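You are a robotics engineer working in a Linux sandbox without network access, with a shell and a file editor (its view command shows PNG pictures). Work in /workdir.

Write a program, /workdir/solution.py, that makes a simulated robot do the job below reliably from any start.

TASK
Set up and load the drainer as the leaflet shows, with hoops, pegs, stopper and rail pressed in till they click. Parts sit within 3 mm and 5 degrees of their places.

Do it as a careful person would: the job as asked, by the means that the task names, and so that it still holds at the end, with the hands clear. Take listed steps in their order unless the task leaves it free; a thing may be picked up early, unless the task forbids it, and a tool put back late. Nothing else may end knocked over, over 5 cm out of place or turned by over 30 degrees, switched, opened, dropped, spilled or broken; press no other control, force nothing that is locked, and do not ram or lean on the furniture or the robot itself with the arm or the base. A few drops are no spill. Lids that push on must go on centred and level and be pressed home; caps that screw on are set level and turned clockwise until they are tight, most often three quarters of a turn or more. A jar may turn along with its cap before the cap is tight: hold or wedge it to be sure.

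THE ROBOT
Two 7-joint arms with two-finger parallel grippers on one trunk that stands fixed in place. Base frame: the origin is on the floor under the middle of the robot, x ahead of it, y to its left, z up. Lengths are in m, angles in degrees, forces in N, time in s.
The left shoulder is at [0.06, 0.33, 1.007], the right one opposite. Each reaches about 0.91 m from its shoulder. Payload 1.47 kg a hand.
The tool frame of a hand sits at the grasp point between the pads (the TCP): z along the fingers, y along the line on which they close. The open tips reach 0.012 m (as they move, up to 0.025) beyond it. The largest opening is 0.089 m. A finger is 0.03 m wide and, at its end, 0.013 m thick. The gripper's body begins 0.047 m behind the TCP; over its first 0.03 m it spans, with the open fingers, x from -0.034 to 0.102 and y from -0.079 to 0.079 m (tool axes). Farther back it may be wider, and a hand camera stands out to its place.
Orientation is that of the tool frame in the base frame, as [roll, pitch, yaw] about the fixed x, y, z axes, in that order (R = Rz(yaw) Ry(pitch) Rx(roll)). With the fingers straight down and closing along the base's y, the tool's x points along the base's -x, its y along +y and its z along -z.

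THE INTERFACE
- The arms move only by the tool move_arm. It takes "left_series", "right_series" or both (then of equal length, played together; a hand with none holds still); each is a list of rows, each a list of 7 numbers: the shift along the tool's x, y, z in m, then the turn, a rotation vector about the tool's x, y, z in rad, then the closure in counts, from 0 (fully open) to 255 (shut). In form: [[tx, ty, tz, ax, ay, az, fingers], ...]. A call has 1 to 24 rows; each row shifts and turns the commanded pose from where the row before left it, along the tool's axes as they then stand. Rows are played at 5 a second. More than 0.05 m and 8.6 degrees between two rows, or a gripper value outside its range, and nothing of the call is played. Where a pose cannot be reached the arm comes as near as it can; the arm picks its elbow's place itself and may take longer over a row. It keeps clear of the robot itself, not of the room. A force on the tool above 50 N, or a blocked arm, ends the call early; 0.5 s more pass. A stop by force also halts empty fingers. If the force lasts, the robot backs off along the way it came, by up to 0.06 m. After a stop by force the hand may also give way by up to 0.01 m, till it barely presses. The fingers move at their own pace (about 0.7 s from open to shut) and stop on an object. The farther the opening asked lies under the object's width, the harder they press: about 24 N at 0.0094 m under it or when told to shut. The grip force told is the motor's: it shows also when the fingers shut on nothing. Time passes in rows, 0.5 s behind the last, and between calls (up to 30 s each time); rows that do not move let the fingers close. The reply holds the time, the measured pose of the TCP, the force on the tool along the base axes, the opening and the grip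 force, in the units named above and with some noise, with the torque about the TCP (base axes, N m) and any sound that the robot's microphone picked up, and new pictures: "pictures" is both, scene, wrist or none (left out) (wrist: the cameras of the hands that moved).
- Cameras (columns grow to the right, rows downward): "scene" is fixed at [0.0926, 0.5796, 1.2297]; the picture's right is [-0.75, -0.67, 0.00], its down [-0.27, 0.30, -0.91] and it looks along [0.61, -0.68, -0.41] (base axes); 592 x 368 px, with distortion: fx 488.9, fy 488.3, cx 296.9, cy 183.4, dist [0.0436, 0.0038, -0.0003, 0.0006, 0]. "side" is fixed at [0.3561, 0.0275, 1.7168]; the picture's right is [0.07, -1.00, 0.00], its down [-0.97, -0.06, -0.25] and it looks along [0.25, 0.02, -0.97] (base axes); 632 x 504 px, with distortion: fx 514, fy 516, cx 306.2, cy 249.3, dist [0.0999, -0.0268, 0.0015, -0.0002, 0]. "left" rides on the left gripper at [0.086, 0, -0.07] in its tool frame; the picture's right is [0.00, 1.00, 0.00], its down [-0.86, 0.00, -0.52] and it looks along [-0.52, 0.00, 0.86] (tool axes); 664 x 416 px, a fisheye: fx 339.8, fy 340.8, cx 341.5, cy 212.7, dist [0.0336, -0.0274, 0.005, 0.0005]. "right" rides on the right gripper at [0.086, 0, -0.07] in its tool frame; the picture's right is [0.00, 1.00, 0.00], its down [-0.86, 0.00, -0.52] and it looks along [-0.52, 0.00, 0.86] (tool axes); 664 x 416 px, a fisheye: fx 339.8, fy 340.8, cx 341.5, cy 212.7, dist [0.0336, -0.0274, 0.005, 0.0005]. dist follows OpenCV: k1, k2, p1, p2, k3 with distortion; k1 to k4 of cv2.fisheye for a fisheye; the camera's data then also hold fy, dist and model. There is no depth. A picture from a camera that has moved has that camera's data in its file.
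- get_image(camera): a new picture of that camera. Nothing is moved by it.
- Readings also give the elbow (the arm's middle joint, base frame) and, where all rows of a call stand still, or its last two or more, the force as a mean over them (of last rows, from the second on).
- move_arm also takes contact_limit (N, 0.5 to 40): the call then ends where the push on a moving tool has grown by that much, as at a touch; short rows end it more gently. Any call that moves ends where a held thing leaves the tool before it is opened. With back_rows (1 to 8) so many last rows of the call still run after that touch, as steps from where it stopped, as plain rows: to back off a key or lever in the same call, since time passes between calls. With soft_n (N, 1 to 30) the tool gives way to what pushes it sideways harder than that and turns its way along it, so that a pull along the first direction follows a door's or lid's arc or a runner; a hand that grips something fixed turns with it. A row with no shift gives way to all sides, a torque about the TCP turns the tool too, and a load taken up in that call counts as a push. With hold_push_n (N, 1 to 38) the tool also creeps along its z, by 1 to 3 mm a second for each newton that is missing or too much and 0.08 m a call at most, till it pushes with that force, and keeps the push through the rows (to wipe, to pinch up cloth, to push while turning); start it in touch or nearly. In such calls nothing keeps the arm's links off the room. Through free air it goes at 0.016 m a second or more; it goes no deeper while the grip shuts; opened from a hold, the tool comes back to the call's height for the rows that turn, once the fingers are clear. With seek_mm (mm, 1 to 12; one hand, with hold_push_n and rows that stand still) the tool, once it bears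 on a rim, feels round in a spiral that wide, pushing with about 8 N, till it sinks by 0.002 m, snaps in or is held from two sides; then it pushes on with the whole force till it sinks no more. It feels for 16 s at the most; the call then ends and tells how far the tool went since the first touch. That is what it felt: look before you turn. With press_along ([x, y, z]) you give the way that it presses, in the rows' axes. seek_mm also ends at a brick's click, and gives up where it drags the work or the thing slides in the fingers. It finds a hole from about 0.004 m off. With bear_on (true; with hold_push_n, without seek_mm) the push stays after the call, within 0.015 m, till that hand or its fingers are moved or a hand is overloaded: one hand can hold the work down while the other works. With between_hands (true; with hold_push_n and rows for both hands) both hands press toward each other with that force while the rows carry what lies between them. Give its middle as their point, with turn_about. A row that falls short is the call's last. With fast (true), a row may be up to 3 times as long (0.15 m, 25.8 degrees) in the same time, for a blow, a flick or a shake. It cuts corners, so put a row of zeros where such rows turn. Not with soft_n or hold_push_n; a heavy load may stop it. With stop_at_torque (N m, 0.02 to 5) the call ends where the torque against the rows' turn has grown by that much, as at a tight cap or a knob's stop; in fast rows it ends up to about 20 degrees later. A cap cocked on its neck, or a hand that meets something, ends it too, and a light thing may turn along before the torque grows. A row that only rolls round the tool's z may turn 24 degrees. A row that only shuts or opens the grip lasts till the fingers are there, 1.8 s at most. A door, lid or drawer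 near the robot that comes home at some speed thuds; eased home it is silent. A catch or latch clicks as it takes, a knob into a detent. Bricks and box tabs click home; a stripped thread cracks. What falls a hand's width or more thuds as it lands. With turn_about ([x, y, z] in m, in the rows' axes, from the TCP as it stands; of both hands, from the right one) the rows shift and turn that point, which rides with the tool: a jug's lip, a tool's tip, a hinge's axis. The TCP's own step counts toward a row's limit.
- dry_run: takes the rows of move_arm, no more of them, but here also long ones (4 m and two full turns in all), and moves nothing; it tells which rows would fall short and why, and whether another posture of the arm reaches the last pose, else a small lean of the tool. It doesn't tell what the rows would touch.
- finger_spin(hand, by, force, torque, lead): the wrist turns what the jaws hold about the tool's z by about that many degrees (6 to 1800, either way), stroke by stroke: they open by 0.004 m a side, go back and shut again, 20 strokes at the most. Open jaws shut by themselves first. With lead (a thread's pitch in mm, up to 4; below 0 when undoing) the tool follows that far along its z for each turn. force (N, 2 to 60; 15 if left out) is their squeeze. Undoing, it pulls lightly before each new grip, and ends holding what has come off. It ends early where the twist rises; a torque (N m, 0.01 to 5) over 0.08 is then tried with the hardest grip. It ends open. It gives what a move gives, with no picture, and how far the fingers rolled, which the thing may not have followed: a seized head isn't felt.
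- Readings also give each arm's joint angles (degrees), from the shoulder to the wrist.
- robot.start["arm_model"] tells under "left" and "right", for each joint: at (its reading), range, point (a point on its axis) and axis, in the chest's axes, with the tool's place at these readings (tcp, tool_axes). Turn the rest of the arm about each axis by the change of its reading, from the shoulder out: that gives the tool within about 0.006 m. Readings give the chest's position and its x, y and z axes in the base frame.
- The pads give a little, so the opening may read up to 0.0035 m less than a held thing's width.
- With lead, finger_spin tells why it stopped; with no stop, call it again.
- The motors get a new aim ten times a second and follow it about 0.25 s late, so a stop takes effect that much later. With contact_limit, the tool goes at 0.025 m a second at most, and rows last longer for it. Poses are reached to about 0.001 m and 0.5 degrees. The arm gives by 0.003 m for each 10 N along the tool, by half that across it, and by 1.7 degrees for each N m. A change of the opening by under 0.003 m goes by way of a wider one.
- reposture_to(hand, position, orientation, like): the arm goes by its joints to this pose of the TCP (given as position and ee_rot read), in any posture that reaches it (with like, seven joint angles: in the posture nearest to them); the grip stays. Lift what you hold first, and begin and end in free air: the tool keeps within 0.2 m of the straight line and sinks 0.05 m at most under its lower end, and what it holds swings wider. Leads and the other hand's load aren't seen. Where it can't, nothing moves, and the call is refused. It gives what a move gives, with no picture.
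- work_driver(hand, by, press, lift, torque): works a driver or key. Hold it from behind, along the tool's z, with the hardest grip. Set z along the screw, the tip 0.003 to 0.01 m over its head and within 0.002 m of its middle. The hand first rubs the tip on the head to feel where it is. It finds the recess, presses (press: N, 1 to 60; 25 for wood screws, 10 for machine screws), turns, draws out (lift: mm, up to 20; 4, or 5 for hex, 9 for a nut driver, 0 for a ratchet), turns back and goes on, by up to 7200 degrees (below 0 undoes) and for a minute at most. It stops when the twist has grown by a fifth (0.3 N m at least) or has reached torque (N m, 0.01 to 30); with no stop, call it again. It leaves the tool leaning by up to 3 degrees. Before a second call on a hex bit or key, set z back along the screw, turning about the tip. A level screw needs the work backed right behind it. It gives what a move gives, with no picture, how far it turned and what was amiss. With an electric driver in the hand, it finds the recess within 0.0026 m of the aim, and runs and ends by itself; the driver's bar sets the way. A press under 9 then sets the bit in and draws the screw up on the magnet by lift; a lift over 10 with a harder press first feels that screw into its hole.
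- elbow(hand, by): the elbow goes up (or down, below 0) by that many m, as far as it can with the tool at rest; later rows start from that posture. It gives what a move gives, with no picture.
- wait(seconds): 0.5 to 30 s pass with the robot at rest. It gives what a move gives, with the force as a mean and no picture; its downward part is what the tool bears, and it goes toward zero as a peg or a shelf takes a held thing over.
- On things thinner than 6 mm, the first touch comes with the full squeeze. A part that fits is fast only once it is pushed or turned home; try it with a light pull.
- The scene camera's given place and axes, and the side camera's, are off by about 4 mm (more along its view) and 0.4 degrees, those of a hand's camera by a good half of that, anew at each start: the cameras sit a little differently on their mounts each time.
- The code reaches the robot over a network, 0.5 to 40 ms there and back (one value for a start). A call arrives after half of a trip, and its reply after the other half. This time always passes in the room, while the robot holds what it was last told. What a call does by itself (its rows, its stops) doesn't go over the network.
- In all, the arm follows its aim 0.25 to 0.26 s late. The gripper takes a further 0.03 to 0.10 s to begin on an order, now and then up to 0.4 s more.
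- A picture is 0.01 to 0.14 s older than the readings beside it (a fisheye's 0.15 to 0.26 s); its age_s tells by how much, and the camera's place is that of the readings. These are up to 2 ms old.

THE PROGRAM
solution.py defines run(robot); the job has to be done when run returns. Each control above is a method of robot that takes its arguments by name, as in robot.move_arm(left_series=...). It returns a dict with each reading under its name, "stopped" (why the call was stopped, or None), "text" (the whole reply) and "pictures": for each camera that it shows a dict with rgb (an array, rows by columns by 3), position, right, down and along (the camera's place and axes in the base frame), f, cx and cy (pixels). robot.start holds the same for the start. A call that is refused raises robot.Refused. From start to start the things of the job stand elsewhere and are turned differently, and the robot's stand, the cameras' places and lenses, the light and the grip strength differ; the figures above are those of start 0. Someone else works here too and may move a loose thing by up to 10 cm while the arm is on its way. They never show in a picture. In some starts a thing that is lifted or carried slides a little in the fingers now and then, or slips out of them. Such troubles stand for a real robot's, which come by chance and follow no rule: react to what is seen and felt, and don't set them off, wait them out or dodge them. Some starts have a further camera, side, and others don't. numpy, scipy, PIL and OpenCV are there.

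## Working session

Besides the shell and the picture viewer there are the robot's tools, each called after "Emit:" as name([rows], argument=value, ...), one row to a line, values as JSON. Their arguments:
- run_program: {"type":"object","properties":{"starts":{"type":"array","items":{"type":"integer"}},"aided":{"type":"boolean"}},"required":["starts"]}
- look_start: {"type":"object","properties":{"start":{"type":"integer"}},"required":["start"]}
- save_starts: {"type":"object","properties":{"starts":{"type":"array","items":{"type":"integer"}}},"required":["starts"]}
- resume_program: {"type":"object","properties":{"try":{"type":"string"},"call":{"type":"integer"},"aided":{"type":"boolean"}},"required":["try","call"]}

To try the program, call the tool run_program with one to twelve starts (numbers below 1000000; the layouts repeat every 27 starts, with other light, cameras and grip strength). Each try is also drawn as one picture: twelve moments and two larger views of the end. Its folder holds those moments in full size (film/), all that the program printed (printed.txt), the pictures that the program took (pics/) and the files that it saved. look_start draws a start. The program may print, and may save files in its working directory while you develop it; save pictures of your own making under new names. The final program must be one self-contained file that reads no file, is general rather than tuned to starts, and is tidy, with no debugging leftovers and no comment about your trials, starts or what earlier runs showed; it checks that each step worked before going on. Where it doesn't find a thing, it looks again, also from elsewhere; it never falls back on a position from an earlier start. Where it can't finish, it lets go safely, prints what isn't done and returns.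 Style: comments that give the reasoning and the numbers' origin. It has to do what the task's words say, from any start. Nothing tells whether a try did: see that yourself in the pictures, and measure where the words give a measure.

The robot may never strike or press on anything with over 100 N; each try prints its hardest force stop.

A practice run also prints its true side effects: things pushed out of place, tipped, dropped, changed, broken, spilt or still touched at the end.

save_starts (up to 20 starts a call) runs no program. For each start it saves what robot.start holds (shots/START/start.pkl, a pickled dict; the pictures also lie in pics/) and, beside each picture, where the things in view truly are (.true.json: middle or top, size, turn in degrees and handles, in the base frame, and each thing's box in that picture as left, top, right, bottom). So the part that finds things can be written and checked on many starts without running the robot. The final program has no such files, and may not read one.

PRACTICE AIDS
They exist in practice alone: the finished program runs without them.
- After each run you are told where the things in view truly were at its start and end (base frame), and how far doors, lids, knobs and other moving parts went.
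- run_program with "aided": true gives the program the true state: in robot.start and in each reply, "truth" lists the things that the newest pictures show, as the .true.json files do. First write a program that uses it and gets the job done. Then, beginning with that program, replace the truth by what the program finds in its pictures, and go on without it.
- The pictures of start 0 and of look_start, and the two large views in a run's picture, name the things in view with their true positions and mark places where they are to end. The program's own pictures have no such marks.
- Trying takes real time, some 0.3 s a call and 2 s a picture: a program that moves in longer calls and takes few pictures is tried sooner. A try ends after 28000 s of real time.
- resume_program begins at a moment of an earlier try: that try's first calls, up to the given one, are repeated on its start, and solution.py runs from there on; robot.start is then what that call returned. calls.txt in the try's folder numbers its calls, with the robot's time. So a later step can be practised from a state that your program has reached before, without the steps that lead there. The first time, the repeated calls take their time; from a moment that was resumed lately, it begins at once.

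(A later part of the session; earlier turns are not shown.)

Emit:
run_program(starts=[10,14,17,18], aided=true)

```text
start 10: the program ran to its end; ended at 312 s after 188 calls; force stops 0; side effects: drainer cup is still touched; picture: runs/035_start10/film.png
truly, at the start (base frame, m): drainer base middle [0.701, 0.095, 0.767], turned -90.0 degrees; hooked cutlery cup middle [0.653, -0.163, 0.796], turned 53.0 degrees; cup divider middle [0.583, -0.073, 0.756], turned -151.0 degrees; saucer middle [0.716, 0.291, 0.813], turned -90.0 degrees; saucer middle [0.716, 0.356, 0.813], turned -90.0 degrees; amber tea glass middle [0.571, 0.285, 0.788], turned -90.0 degrees; amber tea glass middle [0.571, 0.375, 0.788], turned -90.0 degrees; saucer hoop middle [0.561, 0.205, 0.791], turned -90.0 degrees; saucer hoop middle [0.561, 0.16, 0.791], turned -90.0 degrees; saucer hoop middle [0.561, 0.115, 0.791], turned -90.0 degrees; orange peg middle [0.561, 0.065, 0.781], turned -90.0 degrees; orange peg middle [0.561, 0.02, 0.781], turned -90.0 degrees; black drain stopper middle [0.574, -0.191, 0.764], turned 57.0 degrees; steel rail middle [0.711, -0.09, 0.812], turned -90.0 degrees; brown parts board middle [0.656, 0.095, 0.778], turned -90.0 degrees; yellow dish cloth middle [0.746, -0.364, 0.762]
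truly, at the end (base frame, m): drainer base middle [0.701, 0.095, 0.767], turned -90.0 degrees; hooked cutlery cup middle [0.72, 0.137, 0.89], turned -90.0 degrees; cup divider middle [0.584, -0.073, 0.756], turned -151.0 degrees; saucer middle [0.716, 0.291, 0.813], turned -90.0 degrees; saucer middle [0.716, 0.356, 0.813], turned -90.0 degrees; amber tea glass middle [0.571, 0.285, 0.788], turned -90.0 degrees; amber tea glass middle [0.571, 0.375, 0.788], turned -90.0 degrees; saucer hoop middle [0.561, 0.205, 0.791], turned -90.0 degrees; saucer hoop middle [0.561, 0.16, 0.791], turned -90.0 degrees; saucer hoop middle [0.561, 0.115, 0.791], turned -90.0 degrees; orange peg middle [0.561, 0.065, 0.781], turned -90.0 degrees; orange peg middle [0.561, 0.02, 0.781], turned -90.0 degrees; black drain stopper middle [0.574, -0.191, 0.764], turned 57.0 degrees; steel rail middle [0.722, 0.042, 0.776], turned 90.0 degrees; brown parts board middle [0.656, 0.095, 0.778], turned -90.0 degrees; drainer leaflet middle [0.899, 0.095, 0.873], turned -90.0 degrees
rail: in place, 1.3 mm and 0.2 degrees off

start 14: the program ran to its end; ended at 238 s after 124 calls; force stops 0; side effects: drainer cup is still touched; picture: runs/035_start14/film.png
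truly, at the start (base frame, m): drainer base middle [0.701, 0.095, 0.767], turned -90.0 degrees; hooked cutlery cup middle [0.618, -0.184, 0.796], turned 85.0 degrees; cup divider middle [0.592, -0.015, 0.756], turned -9.0 degrees; saucer middle [0.716, 0.291, 0.813], turned -90.0 degrees; saucer middle [0.716, 0.356, 0.813], turned -90.0 degrees; amber tea glass middle [0.571, 0.285, 0.788], turned -90.0 degrees; amber tea glass middle [0.571, 0.375, 0.788], turned -90.0 degrees; saucer hoop middle [0.561, 0.205, 0.791], turned -90.0 degrees; saucer hoop middle [0.561, 0.16, 0.791], turned -90.0 degrees; saucer hoop middle [0.561, 0.115, 0.791], turned -90.0 degrees; orange peg middle [0.561, 0.065, 0.781], turned -90.0 degrees; orange peg middle [0.561, 0.02, 0.781], turned -90.0 degrees; black drain stopper middle [0.775, -0.208, 0.764], turned 156.0 degrees; steel rail middle [0.711, -0.09, 0.812], turned -90.0 degrees; brown parts board middle [0.656, 0.095, 0.778], turned -90.0 degrees
truly, at the end (base frame, m): drainer base middle [0.701, 0.095, 0.767], turned -90.0 degrees; hooked cutlery cup middle [0.717, 0.135, 0.888], turned -90.0 degrees; cup divider middle [0.592, -0.015, 0.756], turned -9.0 degrees; saucer middle [0.716, 0.291, 0.813], turned -90.0 degrees; saucer middle [0.716, 0.356, 0.813], turned -90.0 degrees; amber tea glass middle [0.571, 0.285, 0.788], turned -90.0 degrees; amber tea glass middle [0.571, 0.375, 0.788], turned -90.0 degrees; saucer hoop middle [0.561, 0.205, 0.791], turned -90.0 degrees; saucer hoop middle [0.561, 0.16, 0.791], turned -90.0 degrees; saucer hoop middle [0.561, 0.115, 0.791], turned -90.0 degrees; orange peg middle [0.561, 0.065, 0.781], turned -90.0 degrees; orange peg middle [0.561, 0.02, 0.781], turned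 -90.0 degrees; black drain stopper middle [0.775, -0.208, 0.764], turned 156.0 degrees; steel rail middle [0.725, -0.09, 0.766], turned 90.0 degrees; brown parts board middle [0.656, 0.095, 0.778], turned -90.0 degrees; drainer leaflet middle [0.899, 0.095, 0.873], turned -90.0 degrees
rail: in place, 1.2 mm and 0.7 degrees off

start 17: the program ran to its end; ended at 327 s after 149 calls; force stops 0; side effects: none; picture: runs/035_start17/film.png
truly, at the start (base frame, m): drainer base middle [0.701, 0.045, 0.767], turned -90.0 degrees; hooked cutlery cup middle [0.645, -0.203, 0.796], turned 104.0 degrees; cup divider middle [0.539, -0.145, 0.756], turned -60.0 degrees; saucer middle [0.716, 0.241, 0.813], turned -90.0 degrees; saucer middle [0.716, 0.306, 0.813], turned -90.0 degrees; amber tea glass middle [0.571, 0.235, 0.788], turned -90.0 degrees; amber tea glass middle [0.571, 0.325, 0.788], turned -90.0 degrees; saucer hoop middle [0.561, 0.155, 0.791], turned -90.0 degrees; saucer hoop middle [0.561, 0.11, 0.791], turned -90.0 degrees; saucer hoop middle [0.561, 0.065, 0.791], turned -90.0 degrees; orange peg middle [0.561, 0.015, 0.781], turned -90.0 degrees; orange peg middle [0.561, -0.03, 0.781], turned -90.0 degrees; black drain stopper middle [0.528, 0.009, 0.764], turned 174.0 degrees; steel rail middle [0.711, -0.14, 0.812], turned -90.0 degrees; brown parts board middle [0.656, 0.045, 0.778], turned -90.0 degrees
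truly, at the end (base frame, m): drainer base middle [0.701, 0.045, 0.767], turned -90.0 degrees; hooked cutlery cup middle [0.717, -0.051, 0.831], turned -90.0 degrees; cup divider middle [0.717, -0.044, 0.841], turned 90.0 degrees; saucer middle [0.716, 0.241, 0.813], turned -90.0 degrees; saucer middle [0.716, 0.306, 0.813], turned -90.0 degrees; amber tea glass middle [0.571, 0.235, 0.788], turned -90.0 degrees; amber tea glass middle [0.571, 0.325, 0.788], turned -90.0 degrees; saucer hoop middle [0.561, 0.155, 0.791], turned -90.0 degrees; saucer hoop middle [0.561, 0.11, 0.791], turned -90.0 degrees; saucer hoop middle [0.561, 0.065, 0.791], turned -90.0 degrees; orange peg middle [0.561, 0.015, 0.781], turned -90.0 degrees; orange peg middle [0.561, -0.03, 0.781], turned -90.0 degrees; black drain stopper middle [0.528, 0.009, 0.764], turned 174.0 degrees; steel rail middle [0.716, -0.072, 0.82], turned -90.0 degrees; brown parts board middle [0.656, 0.045, 0.778], turned -90.0 degrees; drainer leaflet middle [0.899, 0.045, 0.873], turned -90.0 degrees
rail: in place, 1.8 mm and 0.3 degrees off
the left arm did not get where it was sent
Not done: divider

start 18: the program ran to its end; ended at 279 s after 115 calls; force stops 0; side effects: none; picture: runs/035_start18/film.png
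truly, at the start (base frame, m): drainer base middle [0.701, 0.045, 0.767], turned -90.0 degrees; hooked cutlery cup middle [0.671, -0.2, 0.796], turned -176.0 degrees; cup divider middle [0.577, -0.098, 0.756], turned 137.0 degrees; saucer middle [0.716, 0.241, 0.813], turned -90.0 degrees; saucer middle [0.716, 0.306, 0.813], turned -90.0 degrees; amber tea glass middle [0.571, 0.235, 0.788], turned -90.0 degrees; amber tea glass middle [0.571, 0.325, 0.788], turned -90.0 degrees; saucer hoop middle [0.561, 0.155, 0.791], turned -90.0 degrees; saucer hoop middle [0.561, 0.11, 0.791], turned -90.0 degrees; saucer hoop middle [0.561, 0.065, 0.791], turned -90.0 degrees; orange peg middle [0.561, 0.015, 0.781], turned -90.0 degrees; orange peg middle [0.561, -0.03, 0.781], turned -90.0 degrees; black drain stopper middle [0.603, 0.007, 0.764], turned 167.0 degrees; steel rail middle [0.711, -0.14, 0.812], turned -90.0 degrees; brown parts board middle [0.656, 0.045, 0.778], turned -90.0 degrees
truly, at the end (base frame, m): drainer base middle [0.701, 0.045, 0.767], turned -90.0 degrees; hooked cutlery cup middle [0.715, -0.051, 0.831], turned -90.0 degrees; cup divider middle [0.714, -0.046, 0.841], turned 90.0 degrees; saucer middle [0.716, 0.241, 0.813], turned -167.0 degrees; saucer middle [0.716, 0.306, 0.813], turned -90.0 degrees; amber tea glass middle [0.571, 0.235, 0.788], turned -90.0 degrees; amber tea glass middle [0.571, 0.325, 0.788], turned -90.0 degrees; saucer hoop middle [0.561, 0.155, 0.791], turned -90.0 degrees; saucer hoop middle [0.561, 0.11, 0.791], turned -90.0 degrees; saucer hoop middle [0.561, 0.065, 0.791], turned -90.0 degrees; orange peg middle [0.561, 0.015, 0.781], turned -90.0 degrees; orange peg middle [0.561, -0.03, 0.781], turned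 -90.0 degrees; black drain stopper middle [0.603, 0.007, 0.764], turned 167.0 degrees; steel rail middle [0.716, -0.072, 0.82], turned -90.0 degrees; brown parts board middle [0.656, 0.045, 0.778], turned -90.0 degrees; drainer leaflet middle [0.899, 0.045, 0.873], turned -90.0 degrees
rail: in place, 1.6 mm and 0.6 degrees off
the left arm did not get where it was sent
Not done: divider
```

```bash
cd /workdir; for s in 10 14 17 18; do echo == $s; grep -E "##|>>|Error" runs/035_start$s/log.txt | cut -c1-200; done
```

```text
== 10
>> rail: in place, 1.3 mm and 0.2 degrees off
>> the cup has shifted
## cup 0.3 0 ok [-0.2  0.  16.5] [-0.6  0.1  1.3] [0.4 0.2 1.1]
## cup 0.8 1 ok [ 0.2 -0.2 16.4] [ 0.1 -0.8 12.3] [ 0.5 -0.1  0.8]
## cup 1.5 0 ok [ 0.1  0.2 15.6] [-0.7 -0.1  2.3] [-0.7  0.2  1.1]
## cup 0.3 1 ok [ 0.2 -0.3 16.3] [-0.3  0.2 12. ] [-0.3 -0.2  0.2]
## cup 0.8 0 ok [ 0.1 -0.4 15.9] [ 0.6 -0.2  1.6] [ 0.5 -0.1  0.8]
## cup 1.5 1 STEP [ 0.1  0.4 15. ] [-0.3  0.6 11.7] [0.7 0.4 1.6]
## foot 5 False
== 14
>> rail: in place, 1.2 mm and 0.7 degrees off
## cup 0.3 0 DESCENT [-0.2  0.6 15.8] [-0.2  0.3  0.7] [-0.2  0.3  0.7]
## foot 5 False
== 17
>> rail: in place, 1.8 mm and 0.3 degrees off
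## cup 0.5 1 ok [-0.1 -0.1 15.7] [0.  0.2 1.5] [-0.5  0.2 -0. ]
## div drop MISS True [-0.1  0.5 81. ] [-0.2  0.5 75.2] [-0.2  0.5 75.2] close [ 0. -1.  0.]
## light 0.0281 0.0281 3.2
## div light ok False [ 0.1  0.2 81.1] [-0.  -0.1 67.6] [ 1.1 -0.8 12.6] close [ 0. -1.  0.]
## [('y cup', [717, -51, 831], 2), ('vider', [717, -44, 841], 2)]
>> the left arm did not get where it was sent
>> Not done: divider
== 18
>> rail: in place, 1.6 mm and 0.6 degrees off
## cup 0.5 1 ok [ 0.1 -0.  16.5] [-0.3 -0.5 -0.2] [-0.3 -0.5 -0.2]
## div drop ok False [ 0.1  0.2 80.9] [ 0.9 -0.1 68.2] [ 0.9 -0.1 68.2] close [ 0. -1.  0.]
## [('y cup', [715, -51, 831], 2), ('vider', [714, -46, 841], 2)]
>> the left arm did not get where it was sent
>> Not done: divider
```

```bash
cd /workdir; grep -B7 -E "## cup (0.8 1|1.5 1)" runs/035_start10/log.txt | cut -c1-220; echo; grep -B12 -A2 "did not get" runs/035_start18/log.txt | cut -c1-250;  grep -B14 "MISS" runs/035_start17/log.txt | cut -c1-200; grep -B14 "## cup" runs/035_start14/log.txt | cut -c1-200
```

```text
  #97 t208 l n3 c3.0 p[712.9   1.2 905.6] e[-0.8 -0.9 -1.2] F[ 1  0 -1] w57.2  
  #98 t210 l n3 c3.0 p[712.9   2.2 894.3] e[-0.8  0.1 -0.5] F[ 0  0 -1] w57.2  
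  #99 t210 l n1 c3.0 p[713.5  -0.6 892.2] e[-0.2 -0.2 -1.6] F[ 0 -1 -1] w57.2  
  #100 t212 l n1 c3 p[712.9  -0.5 888.1]  F[0 0 0] w57.2 TOUCH1 
  #101 t212 l n1  p[713.3  -1.1 877.6] e[ 0.4 -0.6  0.8] F[0 1 0] w57.2  
  #102 t213 l n1  p[713.6  -0.9 876.6] e[ 0.7 -0.4  0.5] F[-1 -1  0] w57.2  
  #103 t214 l n2  p[714.4  -1.  876.3] e[ 1.5 -0.5  0.2] F[0 0 0] w64.2  
## cup 0.8 1 ok [ 0.2 -0.2 16.4] [ 0.1 -0.8 12.3] [ 0.5 -0.1  0.8]
--
  #157 t273 l n1 c3.0 p[715.8  -0.5 891.8] e[ 0.4 -0.1 -1. ] F[-1  0 -1] w56.9  
  #158 t274 l n1 c3 p[716.   -0.1 888.5]  F[0 0 0] w56.9 TOUCH1 heard: snap
   suspects [('rail', array([716., -22., 821.]))]
  #159 t274 l n1  p[714.7  -0.8 879.5] e[-1.3 -0.7  1. ] F[ 0 -1 -1] w56.9  heard: pop
   suspects [('rail', array([716., -22., 821.]))]
  #160 t275 l n1  p[715.8  -1.1 878.4] e[-0.2 -1.   0.8] F[0 0 0] w56.9  
  #161 t276 l n2  p[715.8  -1.2 878.5] e[-0.2 -1.1  0.9] F[1 0 0] w64.7  
## cup 1.5 1 STEP [ 0.1  0.4 15. ] [-0.3  0.6 11.7] [0.7 0.4 1.6]

  #106 t247 l n2  p[667.3 -43.2 947.5] e[-1.6  0.6  1.1] F[0 0 0] w34.7  
  #107 t247 l n1  p[667.4 -42.9 947.1] e[-1.5  0.9  0.7] F[ 0  0 -1] w34.7  
      fit cup match 0.77 tint 0.29 n[48, 34] moved [-0.4 -0.  -0.3] 0.4deg err[-0.6  1.4 -0.4] tilt 0.9/2 cpu 0.4
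## [('y cup', [715, -51, 831], 2), ('vider', [714, -46, 841], 2)]
  #108 t254 l n24 c3.0 p[691.8 -45.  933.7] e[-0.3 -1.4 -0.3] F[0 0 0] w34.7  
  #109 t259 l n24 c3.0 p[714.8 -46.5 925.9] e[-0.6 -3.2  4.4] F[-1 -1  0] w34.7  
  #110 t264 l n24 c3.0 p[697.1 -44.4 923.2] e[-41.    2.1   9.5] F[1 1 0] w34.7  
  #111 t269 l n18 c3.0 p[681.7 -34.3 918.5] e[-29.3  -0.4   4.6] F[1 1 0] w34.7  
  #112 t274 l n24 c3.0 p[658.8 -27.8 915.1] e[-60.3  12.5  11.7] F[0 0 0] w34.7  
  #113 t277 l n11 c3.0 p[648.6 -24.  913.9] e[-24.9  -5.6   5.6] F[ 0  1 -1] w34.7  
  #114 t278 l n2  p[647.9 -23.8 914. ] e[-0.7  0.2  0.1] F[0 0 0] w0.1  
  #115 t279 l n9  p[647.9 -23.8 913.9] e[-89.   17.8 -87.6] F[1 0 0] w0.1  
>> the left arm did not get where it was sent
>> Not done: divider
cpu 53
  #116 t262 r n15  p[ 714.5 -226.6 1027.5] e[-0.  -0.3  0.3] F[0 0 0] w35.5  
   watch 2 [ 0.05 -0.28  0.11] cpu 0.5
  #117 t263 l n1  p[694.  -44.4 996.7] e[-0.3  0.3 -0.2] F[0 0 0] w28.1  
      fit divider match 0.71 tint 0.36 n[21, 18] moved [ 0.3 -0.   1.3] 0.2deg err[ 0.7 -0.3  0.1] tilt 0.4/1 cpu 0.7
      fit base match 0.76 tint 0.24 n[8, 67] moved [-0.4 -0.   0. ] 0.1deg err[-0.1 -0.2  0.5] tilt 0.0/0 cpu 0.3
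      fit cup match 0.77 tint 0.48 n[11, 37] moved [ 0.3  0.  -0.1] 0.8deg err[-0.3  0.8  0.4] tilt 0.8/2 cpu 0.2
  #118 t265 l n3 c3.0 p[696.  -43.2 982.8] e[ 0.4 -0.2  0.1] F[ 1  0 -1] w28.1  
  #119 t266 l n2 c3.0 p[696.  -42.9 977. ] e[0.5 0.2 0.3] F[0 0 0] w28.1  
  #120 t267 l n1 c3.0 p[695.9 -43.  977. ] e[0.4 0.1 0.3] F[0 0 0] w28.1  
  #121 t267 l n1 c3.0 p[695.  -43.4 976.6] e[-0.5 -0.3 -0.1] F[-1 -1 -1] w28.1  
  #122 t268 l n1 c3.0 p[695.1 -43.4 976.6] e[-0.4 -0.3 -0.1] F[ 0  0 -1] w28.1  
  #123 t269 l n1 c3.0 p[695.  -43.5 976.7] e[-0.5 -0.4 -0. ] F[ 0  0 -1] w28.1  
  #124 t270 l n1 c3.0 p[696.  -43.  976.7] e[ 0.5  0.1 -0. ] F[0 0 0] w28.1  
  #125 t271 l n1 c2 p[696.  -43.  970.9]  F[-1  0  0] w28.1 TOUCH1 
## div drop MISS True [-0.1  0.5 81. ] [-0.2  0.5 75.2] [-0.2  0.5 75.2] close [ 0. -1.  0.]
  #87 t192 r n19  p[ 715.3 -200.9  898.5] e[-0.8  0.3 -0.8] F[1 0 1] w63.2  
  #88 t194 r n2  p[ 715.5 -201.   898.4] e[-0.6  0.2 -0.9] F[ 0  0 -1] w0.1  
  #89 t194 l n1  p[714.2  11.6 912.1] e[1.2 0.3 1. ] F[ 1  0 -1] w57.2  
      fit cup match 0.68 tint 0.37 n[98] moved [-0.7 -0.   0.3] 1.9deg err[ 0.6 -0.6  0.9] tilt 1.9/2 cpu 0.7
      fit base match 0.87 tint 0.84 n[148, 46] moved [ 0.2 -0.3  0. ] 0.0deg err[ 0.3 -0.5  0.7] tilt 0.0/0 cpu 0.2
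  #90 t196 l n3 c3.0 p[713.    0.8 906.3] e[ 0.7 -1.   0.6] F[0 0 0] w57.2  
  #91 t198 l n3 c3.0 p[713.2   1.9 894.6] e[0.9 0.1 0.9] F[-1  0  0] w57.2  
  #92 t198 l n1 c3.0 p[712.5  -0.4 893.4] e[0.2 0.3 0.7] F[ 0 -1 -1] w57.2  
  #93 t199 l n1 c3.0 p[712.2  -1.4 891.2] e[-0.1 -0.7  0.5] F[ 0  0 -2] w57.2  
  #94 t200 l n1 c3.0 p[713.5  -0.9 891. ] e[ 1.2 -0.2  0.3] F[0 1 0] w57.2  
  #95 t201 l n1 c3.0 p[712.9  -0.5 890.5] e[ 0.6  0.2 -0.2] F[0 1 0] w57.2  
  #96 t201 l n1  p[712.6  -0.5 875.4] e[ 0.3  0.2 -0.1] F[-1  0  2] w57.2  heard: pop
   suspects [('rail', array([716., -22., 821.]))]
  #97 t203 l n2  p[712.6  -0.4 874.2] e[ 0.3  0.3 -1.3] F[ 0  1 -1] w64.2  
## cup 0.3 0 DESCENT [-0.2  0.6 15.8] [-0.2  0.3  0.7] [-0.2  0.3  0.7]
```

```bash
cd /workdir; sed -n '/#82 /,/#165 /p' runs/035_start10/log.txt | cut -c1-150 | grep -v -E "fit base|n1 c3.0"
```

```text
  #82 t192 l n3 c3.0 p[714.9   3.8 895.8] e[0.6 1.7 0.8] F[-1 -1 -1] w57.3  
  #86 t196 l n1  p[714.4   0.2 877.3] e[0.1 0.6 1.3] F[0 0 1] w57.3  
  #87 t197 l n1  p[714.4  -0.1 877.3] e[0.1 0.3 2. ] F[0 0 3] w57.3  
  #88 t198 l n1  p[714.4  -0.4 877.2] e[ 0.1 -0.   2.7] F[-1 -1  4] w57.3  
  #89 t198 l n1  p[714.5  -0.8 877.1] e[ 0.2 -0.4  3.2] F[0 0 5] w57.3  
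  #90 t200 l n2  p[714.5  -0.5 877.1] e[ 0.2 -0.1  3.2] F[0 0 0] w64.5  
## cup 0.3 0 ok [-0.2  0.  16.5] [-0.6  0.1  1.3] [0.4 0.2 1.1]
  #92 t202 l n2  p[713.7  -0.2 875.3] e[-0.6  0.2 -0.7] F[0 0 0] w57.2  
  #93 t203 l n1  p[713.5  -0.  877.1] e[-0.8  0.4 -0.9] F[-1  0 -1] w57.2  
  #94 t205 l n4  p[714.1  -0.1 895.3] e[-0.2  0.3 -0.7] F[-1  0  0] w57.2  
  #95 t205 l n1  p[711.6  11.5 909.1] e[-2.7 -0.1 -2.9] F[-1  1 -1] w57.2  
  #96 t206 l n1  p[712.6  11.2 910.8] e[-1.7 -0.4 -1.2] F[0 0 0] w57.2  
      fit cup match 0.67 tint 0.39 n[96] moved [0.6 0.  0.2] 0.0deg err[-1.   1.2 -0.4] tilt 0.0/2 cpu 0.8
  #97 t208 l n3 c3.0 p[712.9   1.2 905.6] e[-0.8 -0.9 -1.2] F[ 1  0 -1] w57.2  
  #98 t210 l n3 c3.0 p[712.9   2.2 894.3] e[-0.8  0.1 -0.5] F[ 0  0 -1] w57.2  
  #100 t212 l n1 c3 p[712.9  -0.5 888.1]  F[0 0 0] w57.2 TOUCH1 
  #101 t212 l n1  p[713.3  -1.1 877.6] e[ 0.4 -0.6  0.8] F[0 1 0] w57.2  
  #102 t213 l n1  p[713.6  -0.9 876.6] e[ 0.7 -0.4  0.5] F[-1 -1  0] w57.2  
  #103 t214 l n2  p[714.4  -1.  876.3] e[ 1.5 -0.5  0.2] F[0 0 0] w64.2  
## cup 0.8 1 ok [ 0.2 -0.2 16.4] [ 0.1 -0.8 12.3] [ 0.5 -0.1  0.8]
  #105 t217 l n2  p[714.3  -1.  876.3] e[ 0.6 -0.6  0.5] F[ 0 -1  0] w57.6  
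  #106 t217 l n1  p[714.   -1.1 878.3] e[ 0.3 -0.7  0.5] F[0 0 0] w57.6  
  #107 t219 l n4  p[715.   -1.  895.3] e[ 1.3 -0.6 -0.5] F[ 0  0 -1] w57.6  
  #108 t220 l n1  p[714.5  10.6 911.4] e[ 0.8 -1.  -0.4] F[0 0 0] w57.6  
  #109 t220 l n1  p[714.5  10.7 911. ] e[ 0.8 -0.9 -0.8] F[ 0 -1 -1] w57.6  
      fit cup match 0.71 tint 0.37 n[104] moved [-0.9 -0.  -0.6] 0.0deg err[-1.1  0.5  0.1] tilt 0.3/1 cpu 0.9
  #110 t223 l n3 c3.0 p[715.3   1.  907.8] e[ 0.6 -1.1  0.3] F[ 0  0 -1] w57.6  
  #111 t224 l n3 c3.0 p[715.5   1.7 896.3] e[ 0.8 -0.4  0.8] F[ 0  1 -1] w57.6  
  #115 t227 l n1  p[714.6   0.3 878.8] e[-0.1  0.7  0.2] F[-1  0  0] w57.6  
  #116 t228 l n1  p[714.9   0.3 877.6] e[ 0.2  0.7 -0.5] F[ 0  0 -1] w57.6  
  #117 t229 l n2  p[714.9   0.4 877.5] e[ 0.2  0.8 -0.6] F[0 0 0] w64.4  
## cup 1.5 0 ok [ 0.1  0.2 15.6] [-0.7 -0.1  2.3] [-0.7  0.2  1.1]
  #119 t232 l n2  p[715.3  -0.1 875.6] e[ 0.6  0.3 -0.9] F[0 0 0] w57.2  
  #120 t232 l n1  p[715.3  -0.1 877.3] e[ 0.6  0.3 -1.2] F[-1  0 -1] w57.2  
  #121 t234 l n3  p[715.    0.3 897.4] e[0.3 0.7 0.9] F[ 0  0 -1] w57.2  
  #122 t234 l n1  p[714.9  12.9 913.8] e[0.2 1.3 1.3] F[1 0 0] w57.2  
  #123 t235 l n1  p[714.8  12.9 913.6] e[0.1 1.3 1.1] F[-1  0 -1] w57.2  
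      fit cup match 0.61 tint 0.39 n[95] moved [-0.2 -0.   0.2] 0.2deg err[-1.   1.1 -0.1] tilt 0.3/2 cpu 0.8
  #124 t238 l n3 c3.0 p[715.    2.9 908.4] e[0.2 0.8 1.1] F[ 0  0 -1] w57.2  
  #125 t239 l n3 c3.0 p[715.6   2.9 895.8] e[0.8 0.8 0.5] F[0 0 0] w57.2  
  #128 t241 l n1 c3 p[715.   -0.1 888.3]  F[-1  1  0] w57.2 TOUCH1 
  #129 t242 l n1  p[714.5  -0.2 877.5] e[-0.5 -0.1  0.6] F[0 0 1] w57.2  
  #130 t243 l n1  p[714.6  -0.1 876.5] e[-0.4  0.   0.3] F[-1  0  0] w57.2  
  #131 t244 l n2  p[714.6  -0.1 876.5] e[-0.4  0.   0.3] F[0 0 0] w64.4  
## cup 0.3 1 ok [ 0.2 -0.3 16.3] [-0.3  0.2 12. ] [-0.3 -0.2  0.2]
  #133 t246 l n2  p[714.2  -0.1 876.2] e[-0.6  0.3 -0.1] F[-1  1  0] w57.1  
  #134 t248 l n1  p[714.5  -0.4 878.4] e[-0.3 -0.   0.1] F[ 0  1 -1] w57.1  
  #135 t250 l n3  p[714.4  -0.6 896.9] e[-0.4 -0.2  0.6] F[-1  0  0] w57.1  
  #136 t251 l n1  p[714.   12.5 914. ] e[-0.8  0.9  1.7] F[0 1 0] w57.1  
  #137 t252 l n1  p[713.9  12.7 913.1] e[-0.9  1.1  0.8] F[ 1  0 -1] w57.1  
      fit cup match 0.68 tint 0.39 n[94] moved [-0.4 -0.  -0.4] 0.4deg err[-1.   0.5 -0. ] tilt 0.3/2 cpu 0.8
  #138 t254 l n3 c3.0 p[715.1   1.5 908.5] e[ 0.2 -0.6  0.8] F[ 0  0 -1] w57.1  
  #139 t255 l n3 c3.0 p[714.2   1.8 895.8] e[-0.7 -0.3  0.1] F[ 0  0 -1] w57.1  
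  #142 t257 l n1  p[714.7  -1.  878.3] e[-0.2 -0.6  0.5] F[0 1 1] w57.1  
  #143 t258 l n1  p[714.8  -0.9 877.5] e[-0.1 -0.5  0.2] F[1 0 0] w57.1  
  #144 t259 l n2  p[714.8  -0.9 877.6] e[-0.1 -0.5  0.3] F[0 0 0] w64.5  
## cup 0.8 0 ok [ 0.1 -0.4 15.9] [ 0.6 -0.2  1.6] [ 0.5 -0.1  0.8]
  #146 t262 l n2  p[714.7  -0.9 876.3] e[-0.2 -0.5 -0.4] F[0 0 0] w56.9  
  #147 t262 l n1  p[714.7  -0.7 878.2] e[-0.2 -0.3 -0.5] F[0 0 0] w56.9  
  #148 t264 l n4  p[714.9  -0.5 896.4] e[-0.  -0.1 -0.3] F[0 1 0] w56.9  
  #149 t265 l n1  p[714.2  11.8 911.8] e[-0.7  0.2 -0.9] F[ 0  0 -1] w56.9  
  #150 t265 l n1  p[714.   11.9 911.6] e[-0.9  0.3 -1.1] F[ 0  0 -1] w56.9  
      fit cup match 0.67 tint 0.39 n[94] moved [-0.3 -0.  -0.1] 0.2deg err[-1.3  0.7  0.4] tilt 0.2/2 cpu 0.7
  #151 t268 l n3 c3.0 p[714.3   2.  906.7] e[-1.1 -0.1 -1.1] F[ 0  1 -1] w56.9  
  #152 t269 l n3 c3.0 p[714.6   1.9 895.3] e[-0.8 -0.2 -0.5] F[ 0  0 -1] w56.9  
  #158 t274 l n1 c3 p[716.   -0.1 888.5]  F[0 0 0] w56.9 TOUCH1 heard: snap
   suspects [('rail', array([716., -22., 821.]))]
  #159 t274 l n1  p[714.7  -0.8 879.5] e[-1.3 -0.7  1. ] F[ 0 -1 -1] w56.9  heard: pop
   suspects [('rail', array([716., -22., 821.]))]
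  #160 t275 l n1  p[715.8  -1.1 878.4] e[-0.2 -1.   0.8] F[0 0 0] w56.9  
  #161 t276 l n2  p[715.8  -1.2 878.5] e[-0.2 -1.1  0.9] F[1 0 0] w64.7  
## cup 1.5 1 STEP [ 0.1  0.4 15. ] [-0.3  0.6 11.7] [0.7 0.4 1.6]
  #162 t278 l n2  p[715.8  -1.1 878.5] e[-0.2 -1.   0.9] F[0 1 0] w75.5  
  #163 t278 l n2  p[715.2   4.7 877.6] e[-0.2 -1.9  0.8] F[ 0  0 -1] w75.5  
  #164 t280 l n2  p[715.3   5.  877.9] e[-0.1 -1.6  1.1] F[-1  1  0] w58.0  
  #165 t281 l n2  p[715.2   2.1 878.9] e[-0.2  2.5  0.1] F[-2  3  1] w57.8  
```

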